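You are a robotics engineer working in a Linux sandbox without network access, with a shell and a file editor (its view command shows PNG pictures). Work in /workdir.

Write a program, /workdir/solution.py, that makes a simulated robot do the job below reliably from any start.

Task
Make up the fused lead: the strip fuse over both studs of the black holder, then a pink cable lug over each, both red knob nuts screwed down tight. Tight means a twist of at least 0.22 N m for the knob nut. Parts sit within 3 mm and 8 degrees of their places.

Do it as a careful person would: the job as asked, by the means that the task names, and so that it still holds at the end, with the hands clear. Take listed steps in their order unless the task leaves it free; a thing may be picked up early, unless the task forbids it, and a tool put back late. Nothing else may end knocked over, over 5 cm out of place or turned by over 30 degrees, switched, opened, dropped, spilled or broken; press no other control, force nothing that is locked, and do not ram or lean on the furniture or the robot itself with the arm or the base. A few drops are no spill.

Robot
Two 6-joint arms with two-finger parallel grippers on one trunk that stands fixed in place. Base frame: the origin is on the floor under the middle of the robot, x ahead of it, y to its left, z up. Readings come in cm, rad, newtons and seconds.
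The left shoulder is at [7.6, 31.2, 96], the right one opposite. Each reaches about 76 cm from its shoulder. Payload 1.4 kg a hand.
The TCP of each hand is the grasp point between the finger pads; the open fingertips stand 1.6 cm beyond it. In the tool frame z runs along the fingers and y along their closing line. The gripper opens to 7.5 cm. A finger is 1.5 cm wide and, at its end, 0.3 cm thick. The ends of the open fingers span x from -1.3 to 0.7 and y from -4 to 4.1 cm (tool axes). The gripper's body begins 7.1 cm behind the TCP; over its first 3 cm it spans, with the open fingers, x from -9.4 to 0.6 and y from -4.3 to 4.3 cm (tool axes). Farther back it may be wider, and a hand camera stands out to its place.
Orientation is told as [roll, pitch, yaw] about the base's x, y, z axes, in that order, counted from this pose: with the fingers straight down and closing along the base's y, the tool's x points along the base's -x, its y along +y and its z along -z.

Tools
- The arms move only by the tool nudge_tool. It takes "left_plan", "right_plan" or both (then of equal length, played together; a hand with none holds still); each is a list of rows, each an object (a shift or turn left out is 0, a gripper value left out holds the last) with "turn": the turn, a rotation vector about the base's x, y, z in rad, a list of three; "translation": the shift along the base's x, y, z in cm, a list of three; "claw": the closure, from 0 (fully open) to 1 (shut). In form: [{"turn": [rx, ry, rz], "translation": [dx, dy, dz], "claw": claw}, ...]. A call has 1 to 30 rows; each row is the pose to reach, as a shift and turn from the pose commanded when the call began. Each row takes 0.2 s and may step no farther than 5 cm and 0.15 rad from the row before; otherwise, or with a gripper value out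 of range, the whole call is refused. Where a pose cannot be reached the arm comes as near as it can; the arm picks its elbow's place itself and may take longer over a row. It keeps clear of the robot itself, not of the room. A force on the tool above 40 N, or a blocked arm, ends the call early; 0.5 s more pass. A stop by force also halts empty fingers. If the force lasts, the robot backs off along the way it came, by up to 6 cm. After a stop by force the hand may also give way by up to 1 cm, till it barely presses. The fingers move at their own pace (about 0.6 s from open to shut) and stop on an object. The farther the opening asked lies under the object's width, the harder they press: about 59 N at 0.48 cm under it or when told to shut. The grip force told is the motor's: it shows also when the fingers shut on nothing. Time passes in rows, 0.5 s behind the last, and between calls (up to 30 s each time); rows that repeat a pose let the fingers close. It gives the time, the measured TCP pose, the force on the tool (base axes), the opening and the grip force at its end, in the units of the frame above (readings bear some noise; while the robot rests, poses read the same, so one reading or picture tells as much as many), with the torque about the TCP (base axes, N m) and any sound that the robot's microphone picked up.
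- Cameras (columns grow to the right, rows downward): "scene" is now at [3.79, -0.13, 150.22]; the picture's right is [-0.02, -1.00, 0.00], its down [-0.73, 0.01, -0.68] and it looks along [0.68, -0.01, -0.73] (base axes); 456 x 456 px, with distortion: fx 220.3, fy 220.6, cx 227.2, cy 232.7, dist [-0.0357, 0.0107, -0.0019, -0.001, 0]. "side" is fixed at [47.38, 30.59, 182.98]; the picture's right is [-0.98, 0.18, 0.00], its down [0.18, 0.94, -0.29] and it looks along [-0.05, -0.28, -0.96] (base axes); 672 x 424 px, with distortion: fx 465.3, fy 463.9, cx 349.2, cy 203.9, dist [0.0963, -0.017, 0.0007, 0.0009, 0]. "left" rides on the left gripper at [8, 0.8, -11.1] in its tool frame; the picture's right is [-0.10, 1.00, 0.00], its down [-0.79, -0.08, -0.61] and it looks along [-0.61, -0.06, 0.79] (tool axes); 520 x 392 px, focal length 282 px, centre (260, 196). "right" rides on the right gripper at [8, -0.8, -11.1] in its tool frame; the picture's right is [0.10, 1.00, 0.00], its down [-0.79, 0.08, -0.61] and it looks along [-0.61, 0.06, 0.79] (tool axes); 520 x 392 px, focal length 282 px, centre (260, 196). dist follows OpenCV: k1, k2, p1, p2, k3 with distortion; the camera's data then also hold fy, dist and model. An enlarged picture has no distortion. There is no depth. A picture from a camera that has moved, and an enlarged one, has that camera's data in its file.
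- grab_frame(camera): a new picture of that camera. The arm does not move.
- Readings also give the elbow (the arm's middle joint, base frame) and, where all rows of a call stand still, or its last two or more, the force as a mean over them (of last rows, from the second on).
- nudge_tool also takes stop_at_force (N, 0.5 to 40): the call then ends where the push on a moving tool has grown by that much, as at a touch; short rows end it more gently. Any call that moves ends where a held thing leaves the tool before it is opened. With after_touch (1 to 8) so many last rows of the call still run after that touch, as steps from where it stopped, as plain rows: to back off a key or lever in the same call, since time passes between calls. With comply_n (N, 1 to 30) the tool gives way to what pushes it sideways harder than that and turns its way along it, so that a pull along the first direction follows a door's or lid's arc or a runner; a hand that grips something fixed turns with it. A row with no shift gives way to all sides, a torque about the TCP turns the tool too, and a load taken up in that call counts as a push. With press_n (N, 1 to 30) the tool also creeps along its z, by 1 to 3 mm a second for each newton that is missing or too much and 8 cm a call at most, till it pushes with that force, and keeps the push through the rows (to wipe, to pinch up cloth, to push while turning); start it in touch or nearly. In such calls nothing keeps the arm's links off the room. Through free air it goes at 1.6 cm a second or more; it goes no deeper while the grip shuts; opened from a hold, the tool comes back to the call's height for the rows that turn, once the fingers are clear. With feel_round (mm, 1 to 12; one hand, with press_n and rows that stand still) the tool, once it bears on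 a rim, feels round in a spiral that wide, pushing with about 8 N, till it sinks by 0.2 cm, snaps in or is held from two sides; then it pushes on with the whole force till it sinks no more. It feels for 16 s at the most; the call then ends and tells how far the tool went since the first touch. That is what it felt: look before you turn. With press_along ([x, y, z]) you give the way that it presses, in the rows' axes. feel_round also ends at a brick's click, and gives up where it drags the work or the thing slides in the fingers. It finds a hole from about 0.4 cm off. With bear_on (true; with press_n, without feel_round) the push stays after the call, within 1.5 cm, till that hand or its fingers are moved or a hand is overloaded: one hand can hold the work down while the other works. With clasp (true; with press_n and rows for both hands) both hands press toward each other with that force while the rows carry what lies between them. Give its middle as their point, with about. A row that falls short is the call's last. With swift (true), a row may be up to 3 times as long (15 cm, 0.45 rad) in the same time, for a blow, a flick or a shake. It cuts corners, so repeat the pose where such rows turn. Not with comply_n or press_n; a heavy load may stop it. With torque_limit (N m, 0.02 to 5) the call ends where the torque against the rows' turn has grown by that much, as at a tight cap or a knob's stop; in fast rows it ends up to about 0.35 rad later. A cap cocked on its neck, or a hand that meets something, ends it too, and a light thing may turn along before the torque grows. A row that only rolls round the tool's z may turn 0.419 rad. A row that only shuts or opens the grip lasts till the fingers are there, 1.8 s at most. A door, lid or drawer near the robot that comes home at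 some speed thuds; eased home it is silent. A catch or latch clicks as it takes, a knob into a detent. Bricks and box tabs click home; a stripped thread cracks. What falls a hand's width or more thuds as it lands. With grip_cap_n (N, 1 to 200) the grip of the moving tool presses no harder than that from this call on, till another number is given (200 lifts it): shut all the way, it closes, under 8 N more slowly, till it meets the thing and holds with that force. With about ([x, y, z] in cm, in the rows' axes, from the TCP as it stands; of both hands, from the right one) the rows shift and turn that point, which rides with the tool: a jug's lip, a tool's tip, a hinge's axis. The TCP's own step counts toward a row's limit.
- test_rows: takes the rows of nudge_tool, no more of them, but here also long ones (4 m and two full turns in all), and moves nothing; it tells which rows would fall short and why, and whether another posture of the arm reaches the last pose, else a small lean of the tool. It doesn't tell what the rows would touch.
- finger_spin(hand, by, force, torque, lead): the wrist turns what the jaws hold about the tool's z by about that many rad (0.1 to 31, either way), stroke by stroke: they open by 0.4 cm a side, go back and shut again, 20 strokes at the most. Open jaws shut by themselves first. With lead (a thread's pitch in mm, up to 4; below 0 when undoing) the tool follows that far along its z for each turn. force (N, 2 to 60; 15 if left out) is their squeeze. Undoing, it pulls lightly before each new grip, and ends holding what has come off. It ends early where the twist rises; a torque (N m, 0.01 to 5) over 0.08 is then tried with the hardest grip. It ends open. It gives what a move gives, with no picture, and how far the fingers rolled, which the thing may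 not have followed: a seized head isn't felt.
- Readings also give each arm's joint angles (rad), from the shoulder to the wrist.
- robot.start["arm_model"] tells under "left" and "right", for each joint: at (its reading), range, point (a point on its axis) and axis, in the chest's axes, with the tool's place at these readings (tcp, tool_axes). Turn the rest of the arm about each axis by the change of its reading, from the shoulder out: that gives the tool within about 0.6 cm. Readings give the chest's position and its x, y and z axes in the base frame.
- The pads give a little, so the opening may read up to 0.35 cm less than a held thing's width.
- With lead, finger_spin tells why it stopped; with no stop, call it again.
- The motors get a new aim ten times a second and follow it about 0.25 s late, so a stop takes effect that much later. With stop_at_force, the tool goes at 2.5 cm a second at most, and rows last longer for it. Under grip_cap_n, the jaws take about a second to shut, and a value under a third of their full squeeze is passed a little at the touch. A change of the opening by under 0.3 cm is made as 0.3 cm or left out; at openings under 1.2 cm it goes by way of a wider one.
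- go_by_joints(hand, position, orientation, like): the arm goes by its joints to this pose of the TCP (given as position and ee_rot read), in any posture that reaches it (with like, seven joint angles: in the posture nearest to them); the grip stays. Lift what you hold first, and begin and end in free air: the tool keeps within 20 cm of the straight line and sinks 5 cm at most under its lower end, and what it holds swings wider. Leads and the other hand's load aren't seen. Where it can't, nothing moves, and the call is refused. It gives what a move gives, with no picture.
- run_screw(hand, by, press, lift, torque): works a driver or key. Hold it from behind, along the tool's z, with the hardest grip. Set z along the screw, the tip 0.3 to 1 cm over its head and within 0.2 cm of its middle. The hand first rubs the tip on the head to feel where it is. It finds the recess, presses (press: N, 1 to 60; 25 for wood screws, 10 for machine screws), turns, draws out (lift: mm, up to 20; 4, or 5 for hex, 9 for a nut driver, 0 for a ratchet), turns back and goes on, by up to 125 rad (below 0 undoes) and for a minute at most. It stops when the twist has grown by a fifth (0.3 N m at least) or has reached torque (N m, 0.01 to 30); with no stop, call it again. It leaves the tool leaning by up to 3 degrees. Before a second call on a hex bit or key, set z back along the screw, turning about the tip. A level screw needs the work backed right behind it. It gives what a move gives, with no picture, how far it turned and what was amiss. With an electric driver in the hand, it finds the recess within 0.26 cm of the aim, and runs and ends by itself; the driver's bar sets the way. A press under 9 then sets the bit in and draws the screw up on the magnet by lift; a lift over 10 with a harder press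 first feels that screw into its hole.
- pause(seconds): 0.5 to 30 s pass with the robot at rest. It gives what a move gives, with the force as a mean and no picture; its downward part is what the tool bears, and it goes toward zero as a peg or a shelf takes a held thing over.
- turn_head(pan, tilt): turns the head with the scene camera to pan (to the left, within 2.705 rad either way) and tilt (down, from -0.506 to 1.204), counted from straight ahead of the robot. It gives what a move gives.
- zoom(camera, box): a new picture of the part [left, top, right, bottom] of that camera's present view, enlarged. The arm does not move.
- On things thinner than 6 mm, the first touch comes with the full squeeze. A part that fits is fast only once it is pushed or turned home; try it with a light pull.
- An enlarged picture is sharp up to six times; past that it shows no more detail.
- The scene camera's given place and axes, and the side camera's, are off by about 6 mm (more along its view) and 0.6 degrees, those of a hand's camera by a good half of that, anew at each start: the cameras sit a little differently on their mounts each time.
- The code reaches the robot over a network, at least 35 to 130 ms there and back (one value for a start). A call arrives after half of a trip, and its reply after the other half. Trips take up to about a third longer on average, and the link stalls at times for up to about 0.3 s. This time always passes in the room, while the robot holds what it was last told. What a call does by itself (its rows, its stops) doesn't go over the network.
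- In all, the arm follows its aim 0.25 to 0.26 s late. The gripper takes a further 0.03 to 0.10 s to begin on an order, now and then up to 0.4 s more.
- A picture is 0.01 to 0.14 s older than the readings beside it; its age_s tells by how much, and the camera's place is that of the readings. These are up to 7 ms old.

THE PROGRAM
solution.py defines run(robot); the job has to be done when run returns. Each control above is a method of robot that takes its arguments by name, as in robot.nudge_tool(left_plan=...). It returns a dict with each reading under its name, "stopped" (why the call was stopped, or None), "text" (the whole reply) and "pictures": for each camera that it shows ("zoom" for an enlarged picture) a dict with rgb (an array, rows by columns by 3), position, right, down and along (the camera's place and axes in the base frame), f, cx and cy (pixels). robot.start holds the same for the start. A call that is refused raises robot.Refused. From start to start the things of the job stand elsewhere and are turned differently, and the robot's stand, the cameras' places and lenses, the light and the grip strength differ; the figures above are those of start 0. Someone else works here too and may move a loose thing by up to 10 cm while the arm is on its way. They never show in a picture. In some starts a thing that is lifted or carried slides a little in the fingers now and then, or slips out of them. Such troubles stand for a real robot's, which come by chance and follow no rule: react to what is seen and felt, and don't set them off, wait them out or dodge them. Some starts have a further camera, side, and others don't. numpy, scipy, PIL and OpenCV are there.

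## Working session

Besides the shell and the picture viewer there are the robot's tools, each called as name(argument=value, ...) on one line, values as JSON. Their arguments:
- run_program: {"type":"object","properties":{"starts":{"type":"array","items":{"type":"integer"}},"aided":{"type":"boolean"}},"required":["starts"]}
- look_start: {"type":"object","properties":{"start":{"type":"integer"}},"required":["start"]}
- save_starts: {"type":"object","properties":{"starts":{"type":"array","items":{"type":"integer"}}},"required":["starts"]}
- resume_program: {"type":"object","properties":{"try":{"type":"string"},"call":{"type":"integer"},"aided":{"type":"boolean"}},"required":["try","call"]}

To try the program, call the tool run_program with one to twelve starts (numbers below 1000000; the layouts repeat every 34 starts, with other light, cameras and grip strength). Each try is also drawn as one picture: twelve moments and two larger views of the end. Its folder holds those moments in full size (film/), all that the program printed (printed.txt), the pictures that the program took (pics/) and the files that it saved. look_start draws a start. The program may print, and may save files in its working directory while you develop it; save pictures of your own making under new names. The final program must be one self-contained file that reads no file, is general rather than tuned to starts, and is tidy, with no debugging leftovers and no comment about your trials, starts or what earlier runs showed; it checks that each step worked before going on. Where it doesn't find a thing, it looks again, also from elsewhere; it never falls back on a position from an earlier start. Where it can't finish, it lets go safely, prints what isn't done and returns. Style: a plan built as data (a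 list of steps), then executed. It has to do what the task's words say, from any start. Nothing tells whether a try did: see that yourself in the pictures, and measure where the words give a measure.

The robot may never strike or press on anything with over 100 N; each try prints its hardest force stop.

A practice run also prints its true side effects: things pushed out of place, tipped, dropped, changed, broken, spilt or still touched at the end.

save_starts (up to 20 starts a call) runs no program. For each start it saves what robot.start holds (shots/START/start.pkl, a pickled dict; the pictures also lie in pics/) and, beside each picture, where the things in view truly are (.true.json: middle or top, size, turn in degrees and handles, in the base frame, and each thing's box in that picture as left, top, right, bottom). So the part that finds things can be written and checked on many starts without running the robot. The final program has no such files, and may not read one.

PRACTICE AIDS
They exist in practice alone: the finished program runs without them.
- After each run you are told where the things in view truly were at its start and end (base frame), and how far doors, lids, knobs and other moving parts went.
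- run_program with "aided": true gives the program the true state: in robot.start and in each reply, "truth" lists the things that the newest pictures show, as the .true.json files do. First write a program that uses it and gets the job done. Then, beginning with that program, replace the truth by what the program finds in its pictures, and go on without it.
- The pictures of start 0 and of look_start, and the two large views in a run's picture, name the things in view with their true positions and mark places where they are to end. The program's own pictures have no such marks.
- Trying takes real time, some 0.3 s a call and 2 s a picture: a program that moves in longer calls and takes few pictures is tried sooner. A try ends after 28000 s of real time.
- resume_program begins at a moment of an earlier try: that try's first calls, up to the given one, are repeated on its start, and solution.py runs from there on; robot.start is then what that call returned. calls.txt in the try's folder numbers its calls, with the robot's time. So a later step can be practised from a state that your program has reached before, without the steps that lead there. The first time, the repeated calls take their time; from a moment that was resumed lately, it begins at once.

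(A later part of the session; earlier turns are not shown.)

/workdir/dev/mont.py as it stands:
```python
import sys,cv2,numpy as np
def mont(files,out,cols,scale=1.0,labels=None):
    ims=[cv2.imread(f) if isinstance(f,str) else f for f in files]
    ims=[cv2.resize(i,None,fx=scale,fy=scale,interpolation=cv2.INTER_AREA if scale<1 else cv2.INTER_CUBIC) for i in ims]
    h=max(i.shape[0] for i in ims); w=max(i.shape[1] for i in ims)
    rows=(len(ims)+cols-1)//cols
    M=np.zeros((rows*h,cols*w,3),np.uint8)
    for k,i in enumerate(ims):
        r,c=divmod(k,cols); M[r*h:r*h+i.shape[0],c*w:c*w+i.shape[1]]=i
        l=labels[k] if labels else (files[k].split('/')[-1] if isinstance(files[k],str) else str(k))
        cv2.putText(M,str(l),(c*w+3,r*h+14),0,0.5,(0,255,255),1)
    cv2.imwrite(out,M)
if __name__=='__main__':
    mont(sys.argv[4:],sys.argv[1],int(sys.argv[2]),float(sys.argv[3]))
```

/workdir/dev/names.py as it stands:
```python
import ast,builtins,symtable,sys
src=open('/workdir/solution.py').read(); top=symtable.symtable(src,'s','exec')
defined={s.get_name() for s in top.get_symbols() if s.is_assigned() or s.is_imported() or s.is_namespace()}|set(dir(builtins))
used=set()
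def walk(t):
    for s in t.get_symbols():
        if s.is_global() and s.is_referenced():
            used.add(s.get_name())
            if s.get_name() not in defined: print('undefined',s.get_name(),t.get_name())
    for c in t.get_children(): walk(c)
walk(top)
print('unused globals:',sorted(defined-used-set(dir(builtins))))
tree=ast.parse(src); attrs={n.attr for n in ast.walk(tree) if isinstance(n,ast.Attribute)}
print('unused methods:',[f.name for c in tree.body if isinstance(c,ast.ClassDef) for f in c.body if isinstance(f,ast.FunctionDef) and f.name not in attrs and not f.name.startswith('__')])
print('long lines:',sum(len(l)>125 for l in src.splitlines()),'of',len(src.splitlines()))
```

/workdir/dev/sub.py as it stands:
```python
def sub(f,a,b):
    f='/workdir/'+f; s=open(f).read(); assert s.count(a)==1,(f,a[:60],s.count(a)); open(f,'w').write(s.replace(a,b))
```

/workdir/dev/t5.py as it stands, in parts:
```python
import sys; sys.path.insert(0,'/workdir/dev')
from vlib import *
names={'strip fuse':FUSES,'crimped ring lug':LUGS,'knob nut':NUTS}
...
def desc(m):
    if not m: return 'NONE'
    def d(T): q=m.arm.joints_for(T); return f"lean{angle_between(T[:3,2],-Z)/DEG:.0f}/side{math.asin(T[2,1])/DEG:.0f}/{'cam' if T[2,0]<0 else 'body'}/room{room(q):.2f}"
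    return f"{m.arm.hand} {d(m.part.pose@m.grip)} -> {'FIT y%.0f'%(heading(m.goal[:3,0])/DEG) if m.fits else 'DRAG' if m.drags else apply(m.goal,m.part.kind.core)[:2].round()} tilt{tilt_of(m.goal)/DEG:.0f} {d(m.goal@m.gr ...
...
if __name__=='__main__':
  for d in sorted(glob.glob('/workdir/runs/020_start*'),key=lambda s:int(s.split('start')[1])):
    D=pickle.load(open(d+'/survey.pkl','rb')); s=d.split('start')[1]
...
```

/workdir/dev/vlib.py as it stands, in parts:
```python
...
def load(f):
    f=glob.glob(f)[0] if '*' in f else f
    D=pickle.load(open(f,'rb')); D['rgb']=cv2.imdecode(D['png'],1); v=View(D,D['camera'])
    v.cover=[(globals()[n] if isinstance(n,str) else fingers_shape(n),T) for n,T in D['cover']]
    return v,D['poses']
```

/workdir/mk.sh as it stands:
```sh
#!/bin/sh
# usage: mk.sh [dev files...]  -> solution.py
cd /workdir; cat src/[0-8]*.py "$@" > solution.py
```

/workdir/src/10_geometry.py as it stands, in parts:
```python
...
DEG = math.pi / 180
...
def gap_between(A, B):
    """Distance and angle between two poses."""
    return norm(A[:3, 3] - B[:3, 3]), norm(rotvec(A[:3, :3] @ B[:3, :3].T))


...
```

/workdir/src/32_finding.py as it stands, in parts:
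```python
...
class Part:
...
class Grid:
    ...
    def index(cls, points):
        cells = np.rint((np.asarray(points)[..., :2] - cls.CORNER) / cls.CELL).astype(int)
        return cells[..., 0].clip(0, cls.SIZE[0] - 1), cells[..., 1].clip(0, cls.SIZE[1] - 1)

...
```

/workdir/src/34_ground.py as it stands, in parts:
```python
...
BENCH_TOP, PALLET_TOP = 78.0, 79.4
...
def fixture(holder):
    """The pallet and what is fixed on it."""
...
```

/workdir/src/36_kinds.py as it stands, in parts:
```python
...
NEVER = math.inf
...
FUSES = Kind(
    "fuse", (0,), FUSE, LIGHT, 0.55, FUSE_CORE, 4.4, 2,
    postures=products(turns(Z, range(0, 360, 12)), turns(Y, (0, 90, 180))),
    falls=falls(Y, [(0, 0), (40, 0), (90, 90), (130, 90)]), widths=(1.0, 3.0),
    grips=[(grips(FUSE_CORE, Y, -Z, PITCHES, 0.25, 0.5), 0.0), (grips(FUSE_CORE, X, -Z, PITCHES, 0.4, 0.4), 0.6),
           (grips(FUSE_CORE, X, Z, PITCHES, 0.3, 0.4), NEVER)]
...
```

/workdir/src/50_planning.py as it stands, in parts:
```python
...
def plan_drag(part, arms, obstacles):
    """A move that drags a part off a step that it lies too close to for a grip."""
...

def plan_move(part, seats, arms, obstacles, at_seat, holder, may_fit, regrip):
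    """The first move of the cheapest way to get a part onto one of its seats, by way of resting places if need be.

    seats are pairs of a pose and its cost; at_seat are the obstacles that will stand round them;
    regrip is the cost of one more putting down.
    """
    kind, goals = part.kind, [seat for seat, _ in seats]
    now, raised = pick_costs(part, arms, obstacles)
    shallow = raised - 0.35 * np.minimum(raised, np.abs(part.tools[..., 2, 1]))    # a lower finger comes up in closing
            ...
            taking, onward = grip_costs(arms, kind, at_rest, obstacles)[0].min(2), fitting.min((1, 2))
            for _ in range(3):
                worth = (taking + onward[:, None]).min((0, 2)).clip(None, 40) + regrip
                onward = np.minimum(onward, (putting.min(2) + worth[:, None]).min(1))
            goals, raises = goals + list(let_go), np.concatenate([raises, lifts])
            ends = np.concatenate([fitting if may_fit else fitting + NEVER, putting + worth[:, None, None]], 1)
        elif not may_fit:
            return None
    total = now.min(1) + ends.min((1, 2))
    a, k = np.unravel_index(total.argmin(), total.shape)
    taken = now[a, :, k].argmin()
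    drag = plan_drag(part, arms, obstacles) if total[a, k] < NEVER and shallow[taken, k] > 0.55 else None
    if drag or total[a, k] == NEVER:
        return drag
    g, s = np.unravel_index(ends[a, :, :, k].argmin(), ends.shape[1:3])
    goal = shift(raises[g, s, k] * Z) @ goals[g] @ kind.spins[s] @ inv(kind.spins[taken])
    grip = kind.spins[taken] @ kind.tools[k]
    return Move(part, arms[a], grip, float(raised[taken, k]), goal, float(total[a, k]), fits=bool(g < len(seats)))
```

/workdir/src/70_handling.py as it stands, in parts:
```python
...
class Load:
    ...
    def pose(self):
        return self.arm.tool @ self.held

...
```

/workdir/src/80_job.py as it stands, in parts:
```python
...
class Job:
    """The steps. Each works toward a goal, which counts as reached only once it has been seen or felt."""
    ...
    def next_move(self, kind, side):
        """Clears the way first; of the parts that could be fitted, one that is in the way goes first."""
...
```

```bash
cd /workdir && cp -r src bak/src_042 && python3 - <<'E'
import sys; sys.path.insert(0,'dev')
from sub import sub
sub('src/50_planning.py','''    total = now.min(1) + ends.min((1, 2))
    a, k = np.unravel_index(total.argmin(), total.shape)
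    taken = now[a, :, k].argmin()
    drag = plan_drag(part, arms, obstacles) if total[a, k] < NEVER and shallow[taken, k] > 0.55 else None
    if drag or total[a, k] == NEVER:
        return drag
    g, s = np.unravel_index(ends[a, :, :, k].argmin(), ends.shape[1:3])
''','''    totals = ends[:, :, :, None] + now[:, None, None]    # by arm, goal, spin at the goal, spin at the pick and grip
    if kind is FUSES:    # it is not turned end for end without need
        totals += 4.0 * ((np.array(goals)[:, None] @ kind.spins)[..., 1] @ (part.pose @ kind.spins)[..., 1].T < 0)[..., None]
    a, g, s, taken, k = np.unravel_index(totals.argmin(), totals.shape)
    total = float(totals.min())
    drag = plan_drag(part, arms, obstacles) if total < NEVER and shallow[taken, k] > 0.55 else None
    if drag or total == NEVER:
        return drag
''')
sub('src/50_planning.py','goal, float(total[a, k]), fits','goal, total, fits')
E
cat > dev/t6.py <<'E'
import sys; sys.path.insert(0,'/workdir/dev')
from t5 import *
import vlib
G=plan_move.__globals__; new=plan_move
src=open('/workdir/bak/src_042/50_planning.py').read(); exec(src[src.index('def plan_move'):],G); old=G['plan_move']
for d in sorted(glob.glob('/workdir/runs/020_start*'),key=lambda s:int(s.split('start')[1]))[:1]:
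    pass
for x in (37.5,42.5,47.5,52.5):
  for y in (-13,-8,-3,2,7):
    job=Job(Rb); sc=job.scene; sc.holder=pose(None,(x,y,PALLET_TOP)); sc.ground=fixture(sc.holder)
    sc.loose=[Part(FUSES,pose(None,(x+2,y-19,PALLET_TOP+.885)),1,np.array([4.,0,150]))]
    out=[]
    for f in (old,new):
        G['plan_move']=f; m,_=job.next_move(FUSES,0); out.append(desc(m)+f" turn{gap_between(m.goal,m.part.pose)[1]/DEG:.0f} close{'Y' if abs(m.grip[1,1])>.9 else 'X'}")
    print(x,y,out[0],'' if out[0]==out[1] else '\n     => '+out[1])
E
head -12 dev/vlib.py; python3 dev/t6.py
```

```text
import glob,pickle,json,sys,time,os
for f in sorted(glob.glob('/workdir/src/[0-8]*.py')): exec(compile(open(f).read(),f,'exec'))
from mont import mont
np.set_printoptions(precision=3,suppress=True,linewidth=200)
def cam_of(p):
    R=np.c_[p['right'],p['down'],p['along']]; u,_,vt=np.linalg.svd(R); return pose(u@vt,p['position'])
def mkview(p): return View(p,cam_of(p))
def draw(view,items,k=1):
    im=cv2.resize(view.rgb[...,::-1].copy(),None,fx=k,fy=k,interpolation=cv2.INTER_CUBIC)
    for sh,T,*c in items:
        _,_,px,n,l,cues=contour(sh,T,view)
        for p in px: cv2.circle(im,tuple(int(round(v*16)) for v in (p+0.5)*k-0.5),10,c[0] if c else (0,255,0),-1,cv2.LINE_AA,4)
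37.5 -13 right lean0/side0/body/room0.68 -> FIT y180 tilt0 lean0/side0/body/room0.66 c0.8 r0.0 turn180 closeX 
     => right lean0/side0/body/room0.56 -> FIT y0 tilt0 lean0/side0/body/room0.66 c0.8 r0.0 turn0 closeX
37.5 -8 right lean0/side0/body/room0.71 -> FIT y0 tilt0 lean0/side0/body/room0.60 c0.8 r0.0 turn0 closeX 
37.5 -3 right lean0/side0/body/room0.76 -> FIT y0 tilt0 lean0/side0/body/room0.50 c0.9 r0.0 turn0 closeX 
37.5 2 right lean0/side0/body/room0.72 -> FIT y0 tilt0 lean0/side0/body/room0.37 c1.0 r0.0 turn0 closeX 
37.5 7 right lean10/side0/cam/room0.78 -> FIT y0 tilt0 lean10/side0/cam/room0.32 c1.2 r0.0 turn0 closeX 
42.5 -13 right lean0/side0/body/room0.65 -> FIT y180 tilt0 lean0/side0/body/room0.57 c0.9 r0.0 turn180 closeX 
     => right lean0/side0/body/room0.55 -> FIT y0 tilt0 lean0/side0/body/room0.57 c0.9 r0.0 turn0 closeX
42.5 -8 right lean0/side0/body/room0.68 -> FIT y0 tilt0 lean0/side0/body/room0.49 c0.9 r0.0 turn0 closeX 
42.5 -3 right lean0/side0/body/room0.66 -> FIT y0 tilt0 lean0/side0/body/room0.37 c1.0 r0.0 turn0 closeX 
42.5 2 right lean10/side0/cam/room0.70 -> FIT y0 tilt0 lean10/side0/cam/room0.32 c1.2 r0.0 turn0 closeX 
42.5 7 right lean20/side0/cam/room0.78 -> FIT y0 tilt0 lean20/side0/cam/room0.30 c2.0 r0.0 turn0 closeX 
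47.5 -13 right lean0/side0/body/room0.54 -> FIT y0 tilt0 lean0/side0/body/room0.43 c0.9 r0.0 turn0 closeX 
47.5 -8 right lean10/side0/cam/room0.57 -> FIT y0 tilt0 lean10/side0/cam/room0.47 c1.1 r0.0 turn0 closeX 
47.5 -3 right lean10/side0/cam/room0.58 -> FIT y0 tilt0 lean10/side0/cam/room0.23 c1.5 r0.0 turn0 closeX 
47.5 2 right lean20/side0/cam/room0.63 -> FIT y0 tilt0 lean20/side0/cam/room0.21 c2.4 r0.0 turn0 closeX 
47.5 7 right lean30/side0/cam/room0.72 -> FIT y0 tilt0 lean30/side0/cam/room0.21 c3.2 r0.0 turn0 closeX 
52.5 -13 right lean0/side0/body/room0.36 -> FIT y-180 tilt0 lean0/side0/body/room0.22 c1.1 r0.0 turn180 closeX 
     => right lean0/side0/body/room0.32 -> FIT y0 tilt0 lean0/side0/body/room0.22 c1.1 r0.0 turn0 closeX
52.5 -8 right lean10/side0/body/room0.35 -> FIT y0 tilt0 lean10/side0/body/room0.18 c1.3 r0.0 turn0 closeX 
52.5 -3 right lean10/side0/body/room0.38 -> FIT y0 tilt0 lean10/side0/body/room0.08 c1.8 r0.0 turn0 closeX 
52.5 2 right lean30/side0/cam/room1.06 -> FIT y0 tilt0 lean30/side0/cam/room0.29 c3.3 r0.0 turn0 closeY 
52.5 7 right lean20/side0/cam/room0.46 -> [38. -5.] tilt0 lean20/side0/cam/room0.57 c3.8 r0.0 turn120 closeY 
     => right lean20/side0/cam/room0.46 -> [38. -5.] tilt0 lean20/side0/cam/room0.81 c3.8 r0.0 turn30 closeY
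```

```bash
cd /workdir && sed 's#/workdir/src/#/workdir/bak/src_042/#' dev/vlib.py > dev/vlib_old.py && sed 's/from vlib import/from vlib_old import/' dev/t5.py > dev/t5_old.py && (timeout 550 python3 dev/t5_old.py > /tmp/o.txt 2>&1 & timeout 550 python3 dev/t5.py > /tmp/n.txt 2>&1; wait); grep -c == /tmp/o.txt /tmp/n.txt; diff <(sed 's/ [0-9.]*s$//' /tmp/o.txt) <(sed 's/ [0-9.]*s$//' /tmp/n.txt) | cut -c1-200 | head -30; ./mk.sh && python3 dev/names.py && python3 -c "import solution" && cp solution.py bak/solution_clean_043.py
```

```text
/tmp/o.txt:12
/tmp/n.txt:12
unused globals: ['BUSH_CORE', 'run']
unused methods: []
long lines: 0 of 2136
```

run_program(starts=[408,409,410,413,415,418,420,422,429,433,437,441], aided=false)

```text
start 408: the program ran to its end; ended at 1502 s after 679 calls; force stops 0; side effects: none; picture: runs/043_start408/film.png
truly, at the start (base frame, cm): strip fuse middle [54.5, -22.0, 80.9], turned -90.0 degrees; crimped ring lug middle [38.1, -7.9, 80.0], turned -91.0 degrees; crimped ring lug middle [49.1, 17.7, 80.0], turned 128.0 degrees; knob nut middle [59.8, 31.5, 79.2], turned 141.0 degrees; knob nut middle [39.0, 9.7, 80.6], turned 112.0 degrees; short power cable middle [42.3, 26.4, 79.9]; short power cable middle [37.9, -19.0, 79.9]
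truly, at the end (base frame, cm): strip fuse middle [52.4, -3.0, 82.2], turned -91.0 degrees; crimped ring lug middle [52.6, 1.8, 82.5], turned 90.0 degrees; crimped ring lug middle [52.6, -7.8, 82.5], turned -88.0 degrees; knob nut middle [52.5, -6.1, 83.4], turned -141.0 degrees; knob nut middle [52.5, 0.0, 83.4], turned 150.0 degrees
truly, parts that move: torque ring turns from -60 (shut) to 60 (open) degrees: -0 at the start, -0 to -0 on the way, -0 at the end; screwdriver trigger turns from 0 (shut) to 6 (open) degrees: -0 at the start, -0 to -0 on the way, -0 at the end; screwdriver bit turns from 0 (shut) to 360 (open) degrees: -0 at the start, -0 to -0 on the way, 0 at the end; air screwdriver bit turns from 0 (shut) to 360 (open) degrees: -0 at the start, -0 to -0 on the way, -0 at the end; direction switch slides from 0 (shut) to 9 (open) mm: 0 at the start, 0 to 0 on the way, -0 at the end
The fused lead is made up.

start 409: the program ran to its end; ended at 1472 s after 805 calls; force stops 0; side effects: none; picture: runs/043_start409/film.png
truly, at the start (base frame, cm): strip fuse middle [44.5, -27.0, 80.9], turned -90.0 degrees; crimped ring lug middle [39.4, 12.6, 80.0], turned 71.0 degrees; crimped ring lug middle [47.2, 6.0, 80.0], turned -128.0 degrees; knob nut middle [22.6, -8.5, 79.3], turned 94.0 degrees; knob nut middle [51.5, 18.9, 79.3], turned -93.0 degrees; fused lead pallet middle [37.0, -8.0, 79.1], turned -90.0 degrees; strip fuse holder middle [42.5, -8.0, 81.3], turned -90.0 degrees; short power cable middle [38.1, 1.2, 79.9]; short power cable middle [43.1, 23.0, 79.8]; screwdriver bit middle [59.5, 27.9, 80.2], turned to -0.0 degrees (shut 0.0, open 360.0); power board middle [64.9, 47.5, 82.0], turned -87.0 degrees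; torque ring middle [60.0, 23.8, 80.2], turned to -0.0 degrees (shut -60.0, open 60.0)
truly, at the end (base frame, cm): strip fuse middle [42.4, -8.0, 82.2], turned -90.0 degrees; crimped ring lug middle [44.0, -3.9, 82.4], turned 38.0 degrees; crimped ring lug middle [41.0, -13.2, 82.7], turned -142.0 degrees; knob nut middle [42.6, -11.4, 84.8], turned -4.0 degrees; knob nut middle [42.5, -4.9, 84.1], turned -65.0 degrees
truly, parts that move: screwdriver bit turns from 0 (shut) to 360 (open) degrees: -0 at the start, -0 to -0 on the way, -0 at the end; torque ring turns from -60 (shut) to 60 (open) degrees: -0 at the start, -0 to -0 on the way, -0 at the end; direction switch slides from 0 (shut) to 9 (open) mm: 0 at the start, 0 to 0 on the way, 0 at the end; screwdriver trigger turns from 0 (shut) to 6 (open) degrees: -0 at the start, -0 to -0 on the way, -0 at the end; air screwdriver bit turns from 0 (shut) to 360 (open) degrees: -0 at the start, -0 to -0 on the way, -0 at the end; air screwdriver lever turns from 0 (shut) to 6 (open) degrees: -0 at the start, -0 to -0 on the way, -0 at the end
Trying to put a lug over the right stud: the lug does not go over the stud.
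Trying to start a nut on the right stud: the nut is not on its stud.
Trying to start a nut on the right stud: no nut is to be seen within reach.
Trying to start a nut on the right stud: no nut is to be seen within reach.
Trying to start a nut on the right stud: no nut is to be seen within reach.
Trying to start a nut on the right stud: no nut is to be seen within reach.
Trying to start a nut on the right stud: no nut is to be seen within reach.
Not done: start a nut on the right stud; run the left nut down; set the left lug straight; run the right nut down; set the right lug straight; tighten the left nut; tighten the right nut; check the lead with the hands clear.

start 410: the program ran to its end; ended at 1518 s after 732 calls; force stops 0; side effects: none; picture: runs/043_start410/film.png
truly, at the start (base frame, cm): strip fuse middle [54.5, -22.0, 80.9], turned -90.0 degrees; crimped ring lug middle [39.4, 15.1, 80.0], turned 35.0 degrees; crimped ring lug middle [38.7, -12.2, 80.2], turned 144.0 degrees; knob nut middle [49.9, 11.4, 80.6], turned 149.0 degrees; knob nut middle [61.5, -11.5, 79.3], turned -91.0 degrees; short power cable middle [29.8, -5.8, 79.2]; short power cable middle [48.5, 21.4, 79.9]; fused lead pallet middle [47.0, -3.0, 79.1], turned -90.0 degrees; strip fuse holder middle [52.5, -3.0, 81.3], turned -90.0 degrees
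truly, at the end (base frame, cm): strip fuse middle [52.5, -3.0, 82.2], turned -89.0 degrees; crimped ring lug middle [52.5, -7.7, 82.5], turned -89.0 degrees; crimped ring lug middle [52.5, 1.8, 82.5], turned 90.0 degrees; knob nut middle [52.5, 0.0, 83.4], turned 160.0 degrees; knob nut middle [52.5, -6.0, 83.4], turned 147.0 degrees
truly, parts that move: torque ring turns from -60 (shut) to 60 (open) degrees: -0 at the start, -0 to -0 on the way, -0 at the end; screwdriver bit turns from 0 (shut) to 360 (open) degrees: -0 at the start, -0 to -0 on the way, -0 at the end; direction switch slides from 0 (shut) to 9 (open) mm: 0 at the start, 0 to 0 on the way, 0 at the end; air screwdriver bit turns from 0 (shut) to 360 (open) degrees: -0 at the start, -0 to -0 on the way, -0 at the end
Trying to start a nut on the right stud: the fingers do not go round the nut.
The fused lead is made up.

start 413: the program ran to its end; ended at 1327 s after 613 calls; force stops 0; side effects: none; picture: runs/043_start413/film.png
truly, at the start (base frame, cm): strip fuse middle [44.5, -27.0, 80.9], turned -90.0 degrees; crimped ring lug middle [22.9, -13.7, 79.6], turned -65.0 degrees; crimped ring lug middle [35.1, -7.3, 80.0], turned 89.0 degrees; knob nut middle [38.0, 11.1, 80.6], turned 46.0 degrees; knob nut middle [30.7, -0.1, 80.6], turned -122.0 degrees; short power cable middle [27.7, -23.7, 79.8]; fused lead pallet middle [37.0, -8.0, 79.1], turned -90.0 degrees; strip fuse holder middle [42.5, -8.0, 81.3], turned -90.0 degrees; short power cable middle [35.2, 3.7, 79.9]; screwdriver bit middle [59.5, 27.9, 80.2], turned to -0.0 degrees (shut 0.0, open 360.0); torque ring middle [60.0, 23.8, 80.2], turned to -0.0 degrees (shut -60.0, open 60.0); direction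 switch middle [61.1, 14.1, 82.6], slid to 0.0 (shut 0.0, open 0.9); screwdriver trigger middle [63.1, 18.7, 80.2], turned to -0.0 degrees (shut 0.0, open 6.0); electric screwdriver middle [61.5, 13.8, 80.2], turned -83.0 degrees; air screwdriver bit middle [65.5, 25.1, 78.8], turned to -0.0 degrees (shut 0.0, open 360.0); power board middle [64.9, 47.5, 82.0], turned -87.0 degrees
truly, at the end (base frame, cm): strip fuse middle [42.5, -7.9, 82.2], turned -91.0 degrees; crimped ring lug middle [42.4, -12.8, 82.5], turned -92.0 degrees; crimped ring lug middle [42.5, -3.2, 82.5], turned 92.0 degrees; knob nut middle [42.5, -11.0, 83.4], turned -19.0 degrees; knob nut middle [42.5, -4.9, 83.4], turned 150.0 degrees
truly, parts that move: screwdriver bit turns from 0 (shut) to 360 (open) degrees: -0 at the start, -0 to -0 on the way, -0 at the end; torque ring turns from -60 (shut) to 60 (open) degrees: -0 at the start, -0 to -0 on the way, -0 at the end; direction switch slides from 0 (shut) to 9 (open) mm: 0 at the start, 0 to 0 on the way, 0 at the end; screwdriver trigger turns from 0 (shut) to 6 (open) degrees: -0 at the start, -0 to -0 on the way, -0 at the end; air screwdriver bit turns from 0 (shut) to 360 (open) degrees: -0 at the start, -0 to -0 on the way, -0 at the end
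The fused lead is made up.

start 415: the program ran to its end; ended at 1346 s after 644 calls; force stops 0; side effects: none; picture: runs/043_start415/film.png
truly, at the start (base frame, cm): strip fuse middle [54.5, -32.0, 80.9], turned -90.0 degrees; crimped ring lug middle [36.7, -1.8, 80.0], turned 10.0 degrees; crimped ring lug middle [41.6, -25.8, 80.0], turned -40.0 degrees; knob nut middle [42.2, -9.5, 80.6], turned -130.0 degrees; knob nut middle [40.0, 3.5, 80.6], turned -8.0 degrees; short power cable middle [50.0, -33.0, 79.9]; fused lead pallet middle [47.0, -13.0, 79.1], turned -90.0 degrees; strip fuse holder middle [52.5, -13.0, 81.3], turned -90.0 degrees; short power cable middle [47.5, 0.2, 79.9]
truly, at the end (base frame, cm): strip fuse middle [52.4, -13.1, 82.2], turned -90.0 degrees; crimped ring lug middle [52.5, -17.8, 82.5], turned -91.0 degrees; crimped ring lug middle [52.5, -8.2, 82.5], turned 92.0 degrees; knob nut middle [52.5, -10.0, 83.4], turned 154.0 degrees; knob nut middle [52.5, -16.1, 83.4], turned -21.0 degrees
truly, parts that move: direction switch slides from 0 (shut) to 9 (open) mm: 0 at the start, 0 to 0 on the way, 0 at the end; torque ring turns from -60 (shut) to 60 (open) degrees: -0 at the start, -0 to -0 on the way, -0 at the end; screwdriver trigger turns from 0 (shut) to 6 (open) degrees: -0 at the start, -0 to -0 on the way, -0 at the end; screwdriver bit turns from 0 (shut) to 360 (open) degrees: -0 at the start, -0 to -0 on the way, 0 at the end; air screwdriver bit turns from 0 (shut) to 360 (open) degrees: -0 at the start, -0 to -0 on the way, -0 at the end
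Trying to put the fuse over both studs: the right arm was stopped: stopped in row 4 (right hand): the held thing left the tool; the commanded pose is now the measured one.
The fused lead is made up.

start 418: the program ran to its end; ended at 1654 s after 761 calls; force stops 0; side effects: none; picture: runs/043_start418/film.png
truly, at the start (base frame, cm): strip fuse middle [39.5, -22.0, 80.9], turned -90.0 degrees; crimped ring lug middle [27.7, -4.4, 80.1], turned -2.0 degrees; crimped ring lug middle [42.9, 10.0, 80.0], turned 113.0 degrees; knob nut middle [17.5, -10.8, 79.3], turned 95.0 degrees; knob nut middle [29.7, 11.9, 80.6], turned 153.0 degrees; fused lead pallet middle [32.0, -3.0, 79.1], turned -90.0 degrees; strip fuse holder middle [37.5, -3.0, 81.3], turned -90.0 degrees; short power cable middle [38.5, 20.1, 79.9]; short power cable middle [32.7, -10.8, 79.9]; electric screwdriver middle [56.5, 18.8, 80.2], turned -83.0 degrees; screwdriver cord middle [63.6, -21.8, 78.5]; torque ring middle [55.0, 28.8, 80.2], turned to -0.0 degrees (shut -60.0, open 60.0); screwdriver trigger middle [58.1, 23.7, 80.2], turned to -0.0 degrees (shut 0.0, open 6.0); screwdriver bit middle [54.5, 32.9, 80.2], turned to -0.0 degrees (shut 0.0, open 360.0)
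truly, at the end (base frame, cm): strip fuse middle [37.4, -3.0, 82.2], turned -90.0 degrees; crimped ring lug middle [37.5, 1.8, 82.5], turned 92.0 degrees; crimped ring lug middle [37.6, -7.9, 82.5], turned -88.0 degrees; knob nut middle [37.5, -6.1, 83.4], turned -4.0 degrees; knob nut middle [37.5, 0.0, 83.4], turned -167.0 degrees
truly, parts that move: torque ring turns from -60 (shut) to 60 (open) degrees: -0 at the start, -0 to -0 on the way, -0 at the end; screwdriver trigger turns from 0 (shut) to 6 (open) degrees: -0 at the start, -0 to -0 on the way, -0 at the end; screwdriver bit turns from 0 (shut) to 360 (open) degrees: -0 at the start, -0 to -0 on the way, -0 at the end; air screwdriver bit turns from 0 (shut) to 360 (open) degrees: -0 at the start, -0 to -0 on the way, -0 at the end; direction switch slides from 0 (shut) to 9 (open) mm: 0 at the start, 0 to 0 on the way, 0 at the end
Trying to set the left lug straight: the right arm was stopped: stopped in row 4 (right hand): the held thing left the tool; the commanded pose is now the measured one.
Trying to set the left lug straight: the left arm was stopped: stopped in row 1 (left hand): the held thing left the tool; the commanded pose is now the measured one.
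Trying to set the left lug straight: the right arm was stopped: stopped in row 2 (right hand): the held thing left the tool; the commanded pose is now the measured one.
The fused lead is made up.

start 420: the program ran to its end; ended at 1418 s after 672 calls; force stops 0; side effects: none; picture: runs/043_start420/film.png
truly, at the start (base frame, cm): strip fuse middle [39.5, -27.0, 80.9], turned -90.0 degrees; crimped ring lug middle [25.7, 0.4, 80.7], turned -11.0 degrees; crimped ring lug middle [33.3, -30.0, 80.0], turned -39.0 degrees; knob nut middle [41.3, 14.0, 80.6], turned 93.0 degrees; knob nut middle [30.4, -8.1, 80.6], turned -71.0 degrees; short power cable middle [41.9, -36.9, 79.9]; strip fuse holder middle [37.5, -8.0, 81.3], turned -90.0 degrees; fused lead pallet middle [32.0, -8.0, 79.1], turned -90.0 degrees; screwdriver bit middle [54.5, 27.9, 80.2], turned to -0.0 degrees (shut 0.0, open 360.0); torque ring middle [55.0, 23.8, 80.2], turned to -0.0 degrees (shut -60.0, open 60.0); short power cable middle [36.3, 1.3, 80.5]; direction switch middle [56.1, 14.1, 82.6], slid to 0.0 (shut 0.0, open 0.9); screwdriver trigger middle [58.1, 18.7, 80.2], turned to -0.0 degrees (shut 0.0, open 6.0); electric screwdriver middle [56.5, 13.8, 80.2], turned -83.0 degrees; air screwdriver bit middle [60.5, 25.1, 78.8], turned to -0.0 degrees (shut 0.0, open 360.0); aluminium chassis plate middle [62.0, 45.5, 82.7], turned -87.0 degrees
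truly, at the end (base frame, cm): strip fuse middle [37.5, -7.9, 82.2], turned -90.0 degrees; crimped ring lug middle [37.5, -12.7, 82.5], turned -89.0 degrees; crimped ring lug middle [37.5, -3.2, 82.5], turned 93.0 degrees; knob nut middle [37.5, -11.0, 83.4], turned 26.0 degrees; knob nut middle [37.5, -4.9, 83.4], turned 162.0 degrees
truly, parts that move: screwdriver bit turns from 0 (shut) to 360 (open) degrees: -0 at the start, -0 to -0 on the way, 0 at the end; torque ring turns from -60 (shut) to 60 (open) degrees: -0 at the start, -0 to -0 on the way, -0 at the end; direction switch slides from 0 (shut) to 9 (open) mm: 0 at the start, 0 to 0 on the way, 0 at the end; screwdriver trigger turns from 0 (shut) to 6 (open) degrees: -0 at the start, -0 to -0 on the way, -0 at the end; air screwdriver bit turns from 0 (shut) to 360 (open) degrees: -0 at the start, -0 to -0 on the way, -0 at the end; bench power switch turns from -10 (shut) to 10 (open) degrees: 10 at the start, 10 to 10 on the way, 10 at the end
Trying to put the fuse over both studs: the right arm was stopped: stopped in row 5 (right hand): the held thing left the tool; the commanded pose is now the measured one.
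The fused lead is made up.

start 422: the program ran to its end; ended at 1451 s after 662 calls; force stops 0; side effects: none; picture: runs/043_start422/film.png
truly, at the start (base frame, cm): strip fuse middle [39.5, -22.0, 80.9], turned -90.0 degrees; crimped ring lug middle [47.9, 22.7, 78.7], turned -90.0 degrees; crimped ring lug middle [20.4, -6.2, 80.0], turned 92.0 degrees; knob nut middle [30.7, -17.3, 80.6], turned -20.0 degrees; knob nut middle [29.5, 16.1, 80.6], turned -106.0 degrees; short power cable middle [19.9, 4.8, 79.9]; fused lead pallet middle [32.0, -3.0, 79.1], turned -90.0 degrees; strip fuse holder middle [37.5, -3.0, 81.3], turned -90.0 degrees; short power cable middle [48.0, 11.7, 78.5]; electric screwdriver middle [56.5, 18.8, 80.2], turned -83.0 degrees; torque ring middle [55.0, 28.8, 80.2], turned to -0.0 degrees (shut -60.0, open 60.0); screwdriver trigger middle [58.1, 23.7, 80.2], turned to -0.0 degrees (shut 0.0, open 6.0); screwdriver bit middle [54.5, 32.9, 80.2], turned to -0.0 degrees (shut 0.0, open 360.0)
truly, at the end (base frame, cm): strip fuse middle [37.5, -3.0, 82.2], turned -91.0 degrees; crimped ring lug middle [37.5, -7.8, 82.5], turned -91.0 degrees; crimped ring lug middle [37.6, 1.7, 82.5], turned 87.0 degrees; knob nut middle [37.5, 0.0, 83.4], turned -3.0 degrees; knob nut middle [37.5, -6.1, 83.4], turned -79.0 degrees
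truly, parts that move: torque ring turns from -60 (shut) to 60 (open) degrees: -0 at the start, -0 to -0 on the way, -0 at the end; screwdriver trigger turns from 0 (shut) to 6 (open) degrees: -0 at the start, -0 to -0 on the way, -0 at the end; screwdriver bit turns from 0 (shut) to 360 (open) degrees: -0 at the start, -0 to -0 on the way, -0 at the end; air screwdriver bit turns from 0 (shut) to 360 (open) degrees: -0 at the start, -0 to -0 on the way, -0 at the end; direction switch slides from 0 (shut) to 9 (open) mm: 0 at the start, 0 to 0 on the way, 0 at the end
The fused lead is made up.

start 429: the program ran to its end; ended at 1779 s after 902 calls; force stops 0; side effects: none; picture: runs/043_start429/film.png
truly, at the start (base frame, cm): strip fuse middle [54.5, -32.0, 80.9], turned -90.0 degrees; crimped ring lug middle [44.5, 10.4, 80.0], turned -175.0 degrees; crimped ring lug middle [44.8, -5.3, 80.0], turned -141.0 degrees; knob nut middle [51.6, 12.5, 80.6], turned 171.0 degrees; knob nut middle [57.3, 9.7, 80.6], turned 142.0 degrees; short power cable middle [36.3, -12.2, 79.9]; fused lead pallet middle [47.0, -13.0, 79.1], turned -90.0 degrees; strip fuse holder middle [52.5, -13.0, 81.3], turned -90.0 degrees; short power cable middle [33.5, 9.4, 79.8]
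truly, at the end (base frame, cm): strip fuse middle [52.4, -13.0, 82.2], turned -90.0 degrees; crimped ring lug middle [52.5, -17.8, 82.5], turned -89.0 degrees; crimped ring lug middle [52.6, -8.3, 82.5], turned 88.0 degrees; knob nut middle [52.5, -10.0, 83.4], turned -29.0 degrees; knob nut middle [52.5, -16.1, 83.4], turned -106.0 degrees
truly, parts that move: torque ring turns from -60 (shut) to 60 (open) degrees: -0 at the start, -0 to -0 on the way, -0 at the end; screwdriver trigger turns from 0 (shut) to 6 (open) degrees: -0 at the start, -0 to -0 on the way, -0 at the end; screwdriver bit turns from 0 (shut) to 360 (open) degrees: -0 at the start, -0 to -0 on the way, 0 at the end; air screwdriver bit turns from 0 (shut) to 360 (open) degrees: -0 at the start, -0 to -0 on the way, -0 at the end; direction switch slides from 0 (shut) to 9 (open) mm: 0 at the start, 0 to 0 on the way, 0 at the end
Trying to put a lug over the left stud: the right arm was stopped: stopped in row 5 (right hand): the held thing left the tool; the commanded pose is now the measured one.
Trying to put a lug over the left stud: the lug does not go over the stud.
Trying to put a lug over the right stud: the right arm was stopped: stopped in row 8 (right hand): the held thing left the tool; the commanded pose is now the measured one.
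The fused lead is made up.

start 433: the program ran to its end; ended at 1442 s after 670 calls; force stops 0; side effects: none; picture: runs/043_start433/film.png
truly, at the start (base frame, cm): strip fuse middle [44.5, -27.0, 80.9], turned -90.0 degrees; crimped ring lug middle [37.7, 11.5, 80.0], turned 83.0 degrees; crimped ring lug middle [29.2, 5.7, 80.0], turned -91.0 degrees; knob nut middle [31.9, -14.9, 80.6], turned -176.0 degrees; knob nut middle [51.8, -9.4, 79.2], turned 82.0 degrees; short power cable middle [29.0, -5.4, 79.9]; fused lead pallet middle [37.0, -8.0, 79.1], turned -90.0 degrees; strip fuse holder middle [42.5, -8.0, 81.3], turned -90.0 degrees; short power cable middle [39.0, 22.4, 79.8]; electric screwdriver middle [61.5, 13.8, 80.2], turned -83.0 degrees; torque ring middle [60.0, 23.8, 80.2], turned to -0.0 degrees (shut -60.0, open 60.0); screwdriver bit middle [59.5, 27.9, 80.2], turned to -0.0 degrees (shut 0.0, open 360.0)
truly, at the end (base frame, cm): strip fuse middle [42.5, -8.0, 82.2], turned -91.0 degrees; crimped ring lug middle [42.4, -12.7, 82.5], turned -89.0 degrees; crimped ring lug middle [42.5, -3.2, 82.5], turned 92.0 degrees; knob nut middle [42.5, -4.9, 83.4], turned 149.0 degrees; knob nut middle [42.5, -11.0, 83.4], turned 149.0 degrees
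truly, parts that move: torque ring turns from -60 (shut) to 60 (open) degrees: -0 at the start, -0 to -0 on the way, -0 at the end; screwdriver bit turns from 0 (shut) to 360 (open) degrees: -0 at the start, -0 to -0 on the way, 0 at the end; air screwdriver bit turns from 0 (shut) to 360 (open) degrees: -0 at the start, -0 to -0 on the way, -0 at the end; direction switch slides from 0 (shut) to 9 (open) mm: 0 at the start, 0 to 0 on the way, 0 at the end
The fused lead is made up.

start 437: the program ran to its end; ended at 1434 s after 693 calls; force stops 0; side effects: none; picture: runs/043_start437/film.png
truly, at the start (base frame, cm): strip fuse middle [39.5, -32.0, 80.9], turned -90.0 degrees; crimped ring lug middle [26.3, -19.0, 80.0], turned 47.0 degrees; crimped ring lug middle [33.9, -37.9, 80.1], turned -63.0 degrees; knob nut middle [43.9, -4.8, 80.6], turned -112.0 degrees; knob nut middle [32.9, 12.4, 80.6], turned -88.0 degrees; short power cable middle [33.9, -11.3, 81.5]; strip fuse holder middle [37.5, -13.0, 81.3], turned -90.0 degrees; fused lead pallet middle [32.0, -13.0, 79.1], turned -90.0 degrees; short power cable middle [39.0, -47.7, 79.3]; screwdriver bit middle [54.5, 22.9, 80.2], turned to -0.0 degrees (shut 0.0, open 360.0); torque ring middle [55.0, 18.8, 80.2], turned to -0.0 degrees (shut -60.0, open 60.0); power board middle [59.9, 42.5, 82.0], turned -87.0 degrees; direction switch middle [56.1, 9.1, 82.6], slid to 0.0 (shut 0.0, open 0.9); screwdriver trigger middle [58.1, 13.7, 80.2], turned to -0.0 degrees (shut 0.0, open 6.0); aluminium chassis plate middle [62.0, 40.5, 82.7], turned -87.0 degrees; air screwdriver bit middle [60.5, 20.1, 78.8], turned to -0.0 degrees (shut 0.0, open 360.0)
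truly, at the end (base frame, cm): strip fuse middle [37.5, -13.0, 82.2], turned -91.0 degrees; crimped ring lug middle [37.5, -17.7, 82.5], turned -89.0 degrees; crimped ring lug middle [37.6, -8.3, 82.5], turned 89.0 degrees; knob nut middle [37.5, -9.9, 83.4], turned -138.0 degrees; knob nut middle [37.5, -16.0, 83.4], turned -153.0 degrees; short power cable middle [37.3, -28.7, 82.5]
truly, parts that move: screwdriver bit turns from 0 (shut) to 360 (open) degrees: -0 at the start, -0 to -0 on the way, -0 at the end; torque ring turns from -60 (shut) to 60 (open) degrees: -0 at the start, -0 to -0 on the way, -0 at the end; direction switch slides from 0 (shut) to 9 (open) mm: 0 at the start, 0 to 0 on the way, 0 at the end; screwdriver trigger turns from 0 (shut) to 6 (open) degrees: -0 at the start, -0 to -0 on the way, -0 at the end; air screwdriver bit turns from 0 (shut) to 360 (open) degrees: -0 at the start, -0 to -0 on the way, -0 at the end
The fused lead is made up.

start 441: the program ran to its end; ended at 1619 s after 772 calls; force stops 0; side effects: none; picture: runs/043_start441/film.png
truly, at the start (base frame, cm): strip fuse middle [39.5, -22.0, 80.9], turned -90.0 degrees; crimped ring lug middle [30.0, 23.5, 80.0], turned -68.0 degrees; crimped ring lug middle [47.6, -7.9, 78.6], turned -108.0 degrees; knob nut middle [29.0, -15.8, 80.6], turned 100.0 degrees; knob nut middle [35.7, 8.1, 80.6], turned 46.0 degrees; short power cable middle [33.0, 13.0, 80.2]; strip fuse holder middle [37.5, -3.0, 81.3], turned -90.0 degrees; fused lead pallet middle [32.0, -3.0, 79.1], turned -90.0 degrees; short power cable middle [44.3, -18.4, 79.8]; direction switch middle [56.1, 19.1, 82.6], slid to 0.0 (shut 0.0, open 0.9); electric screwdriver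 middle [56.5, 18.8, 80.2], turned -83.0 degrees; torque ring middle [55.0, 28.8, 80.2], turned to -0.0 degrees (shut -60.0, open 60.0); screwdriver cord middle [63.6, -21.8, 78.5]; screwdriver bit middle [54.5, 32.9, 80.2], turned to -0.0 degrees (shut 0.0, open 360.0)
truly, at the end (base frame, cm): strip fuse middle [37.5, -3.1, 82.2], turned -92.0 degrees; crimped ring lug middle [37.5, 1.7, 82.5], turned 89.0 degrees; crimped ring lug middle [37.6, -7.8, 82.5], turned -88.0 degrees; knob nut middle [37.5, -6.1, 83.4], turned -20.0 degrees; knob nut middle [37.5, 0.0, 83.4], turned 40.0 degrees
truly, parts that move: direction switch slides from 0 (shut) to 9 (open) mm: 0 at the start, 0 to 0 on the way, 0 at the end; torque ring turns from -60 (shut) to 60 (open) degrees: -0 at the start, -0 to -0 on the way, -0 at the end; screwdriver bit turns from 0 (shut) to 360 (open) degrees: -0 at the start, -0 to -0 on the way, 0 at the end; air screwdriver bit turns from 0 (shut) to 360 (open) degrees: -0 at the start, -0 to -0 on the way, -0 at the end
Trying to put a lug over the right stud: the right hand does not hold the lug.
The fused lead is made up.
```

```bash
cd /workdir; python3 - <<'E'
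import glob,json,os
d='runs/043_start409'
calls=[l.split() for l in open(d+'/calls.txt')]
print(calls[:3])
pc=[c for c in calls if c[-1] in('zoom','grab_frame')]
fs=sorted(glob.glob(d+'/pics/*.json'),key=lambda f:int(os.path.basename(f).split('_')[0]))
fs=[f for f in fs if not os.path.basename(f).startswith('000')]
print(len(pc),len(fs))
out=[]
for f in fs:
    j=json.load(open(f)); p=j['position']; out.append(os.path.basename(f)[:-5].replace('_zoom','')+(':H' if p[2]>140 else ':%.0f,%.0f,%.0f'%tuple(p)))
print(' '.join(out[:190]))
E
```

```text
[['1', '3.6', 's', 'nudge_tool'], ['2', '4.4', 's', 'go_by_joints'], ['3', '9.2', 's', 'nudge_tool']]
269 269
007_scene:H 008:H 009:H 010:H 013:26,10,101 015_left:31,4,101 021:24,-24,101 023_right:31,-16,101 026:H 027:H 028:H 029:H 030:H 031:H 032:H 035:46,-35,98 042:46,-34,95 048:46,-34,96 053:44,-16,98 057:44,-16,97 060:44,-16,95 066:44,-16,97 069:H 070:H 071:H 072:H 073:H 074:H 075:H 078:32,6,97 085:34,7,94 091:32,7,95 098:35,-7,98 107:36,-7,97 112:36,-7,97 121:35,-7,96 129:35,-7,96 137:35,-7,96 139:35,-7,95 144:34,-6,96 148:H 149:H 150:H 151:H 152:H 153:H 154:H 158:48,12,98 164:48,12,95 170:48,13,95 179:44,-7,99 187:43,-7,98 195:43,-7,98 202:44,-7,97 204:44,-7,97 213:44,-6,98 221:44,-7,97 226:45,-7,97 232:45,-7,97 234:45,-7,96 243:45,-7,97 250:45,-7,97 252:45,-7,96 261:45,-7,98 268:46,-7,97 271:46,-7,96 279:45,-7,97 287:45,-7,96 294:45,-7,97 302:45,-7,97 307:45,-7,96 309:45,-7,96 318:46,-6,97 325:46,-6,96 333:46,-6,96 340:47,-6,95 347:47,-6,96 355:47,-6,96 357:47,-6,95 374:H 375:H 376:H 377:H 378:H 379:H 380:H 383:50,15,94 390:51,15,91 395:50,16,90 401:47,-5,96 404:47,-6,95 410:48,-6,95 415:48,-6,94 422:48,-6,95 430:48,-6,95 432:48,-6,93 438:47,-5,98 441:H 442:H 443:H 444:H 445:H 446:H 447:H 448:H 450:41,17,96 457:42,17,92 464:42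,17,93 474:H 475:H 476:H 477:H 478:H 479:H 480:H 481:H 484:29,-1,89 490:28,-1,85 495:28,-2,87 505:H 506:H 507:H 508:H 509:H 510:H 511:H 512:H 514:25,-9,97 520:25,-8,94 526:25,-8,95 534:39,-14,98 537:39,-14,97 542:39,-14,97 544:39,-14,95 551:H 552:H 553:H 554:H 555:H 556:H 557:H 558:H 560:15,-14,95 566:15,-16,92 571:14,-17,94 580:H 581:H 582:H 583:H 584:H 585:H 586:H 588:36,-35,87 594:37,-34,85 599:36,-34,87 609:H 610:H 611:H 612:H 613:H 614:H 615:H 617:30,-12,98 623:30,-12,95 628:30,-12,97 638:48,-17,99 645:48,-17,98 647:48,-17,98 653:H 656:H 657:H 658:H 659:H 660:H 661:H 662:H 666_left:25,2,107 667:25,2,107 671_right:26,-3,106 674_left:21,25,111 677_right:22,-26,110 678:22,-26,110 681_left:38,9,106 682:38,9,106 686_right:38,-11,105 687:38,-11,105 690_left:33,37,109 691:33,37,109 694_right:33,-38,108 698:H
```

```bash
cd /workdir && P=runs/043_start409/pics; python3 dev/mont.py m409.png 3 0.85 $(for n in 164 170 187 204 234 357 395 415 430 432 438 444; do echo $P/${n}_zoom.png; done)
```

```text
(no output)
```

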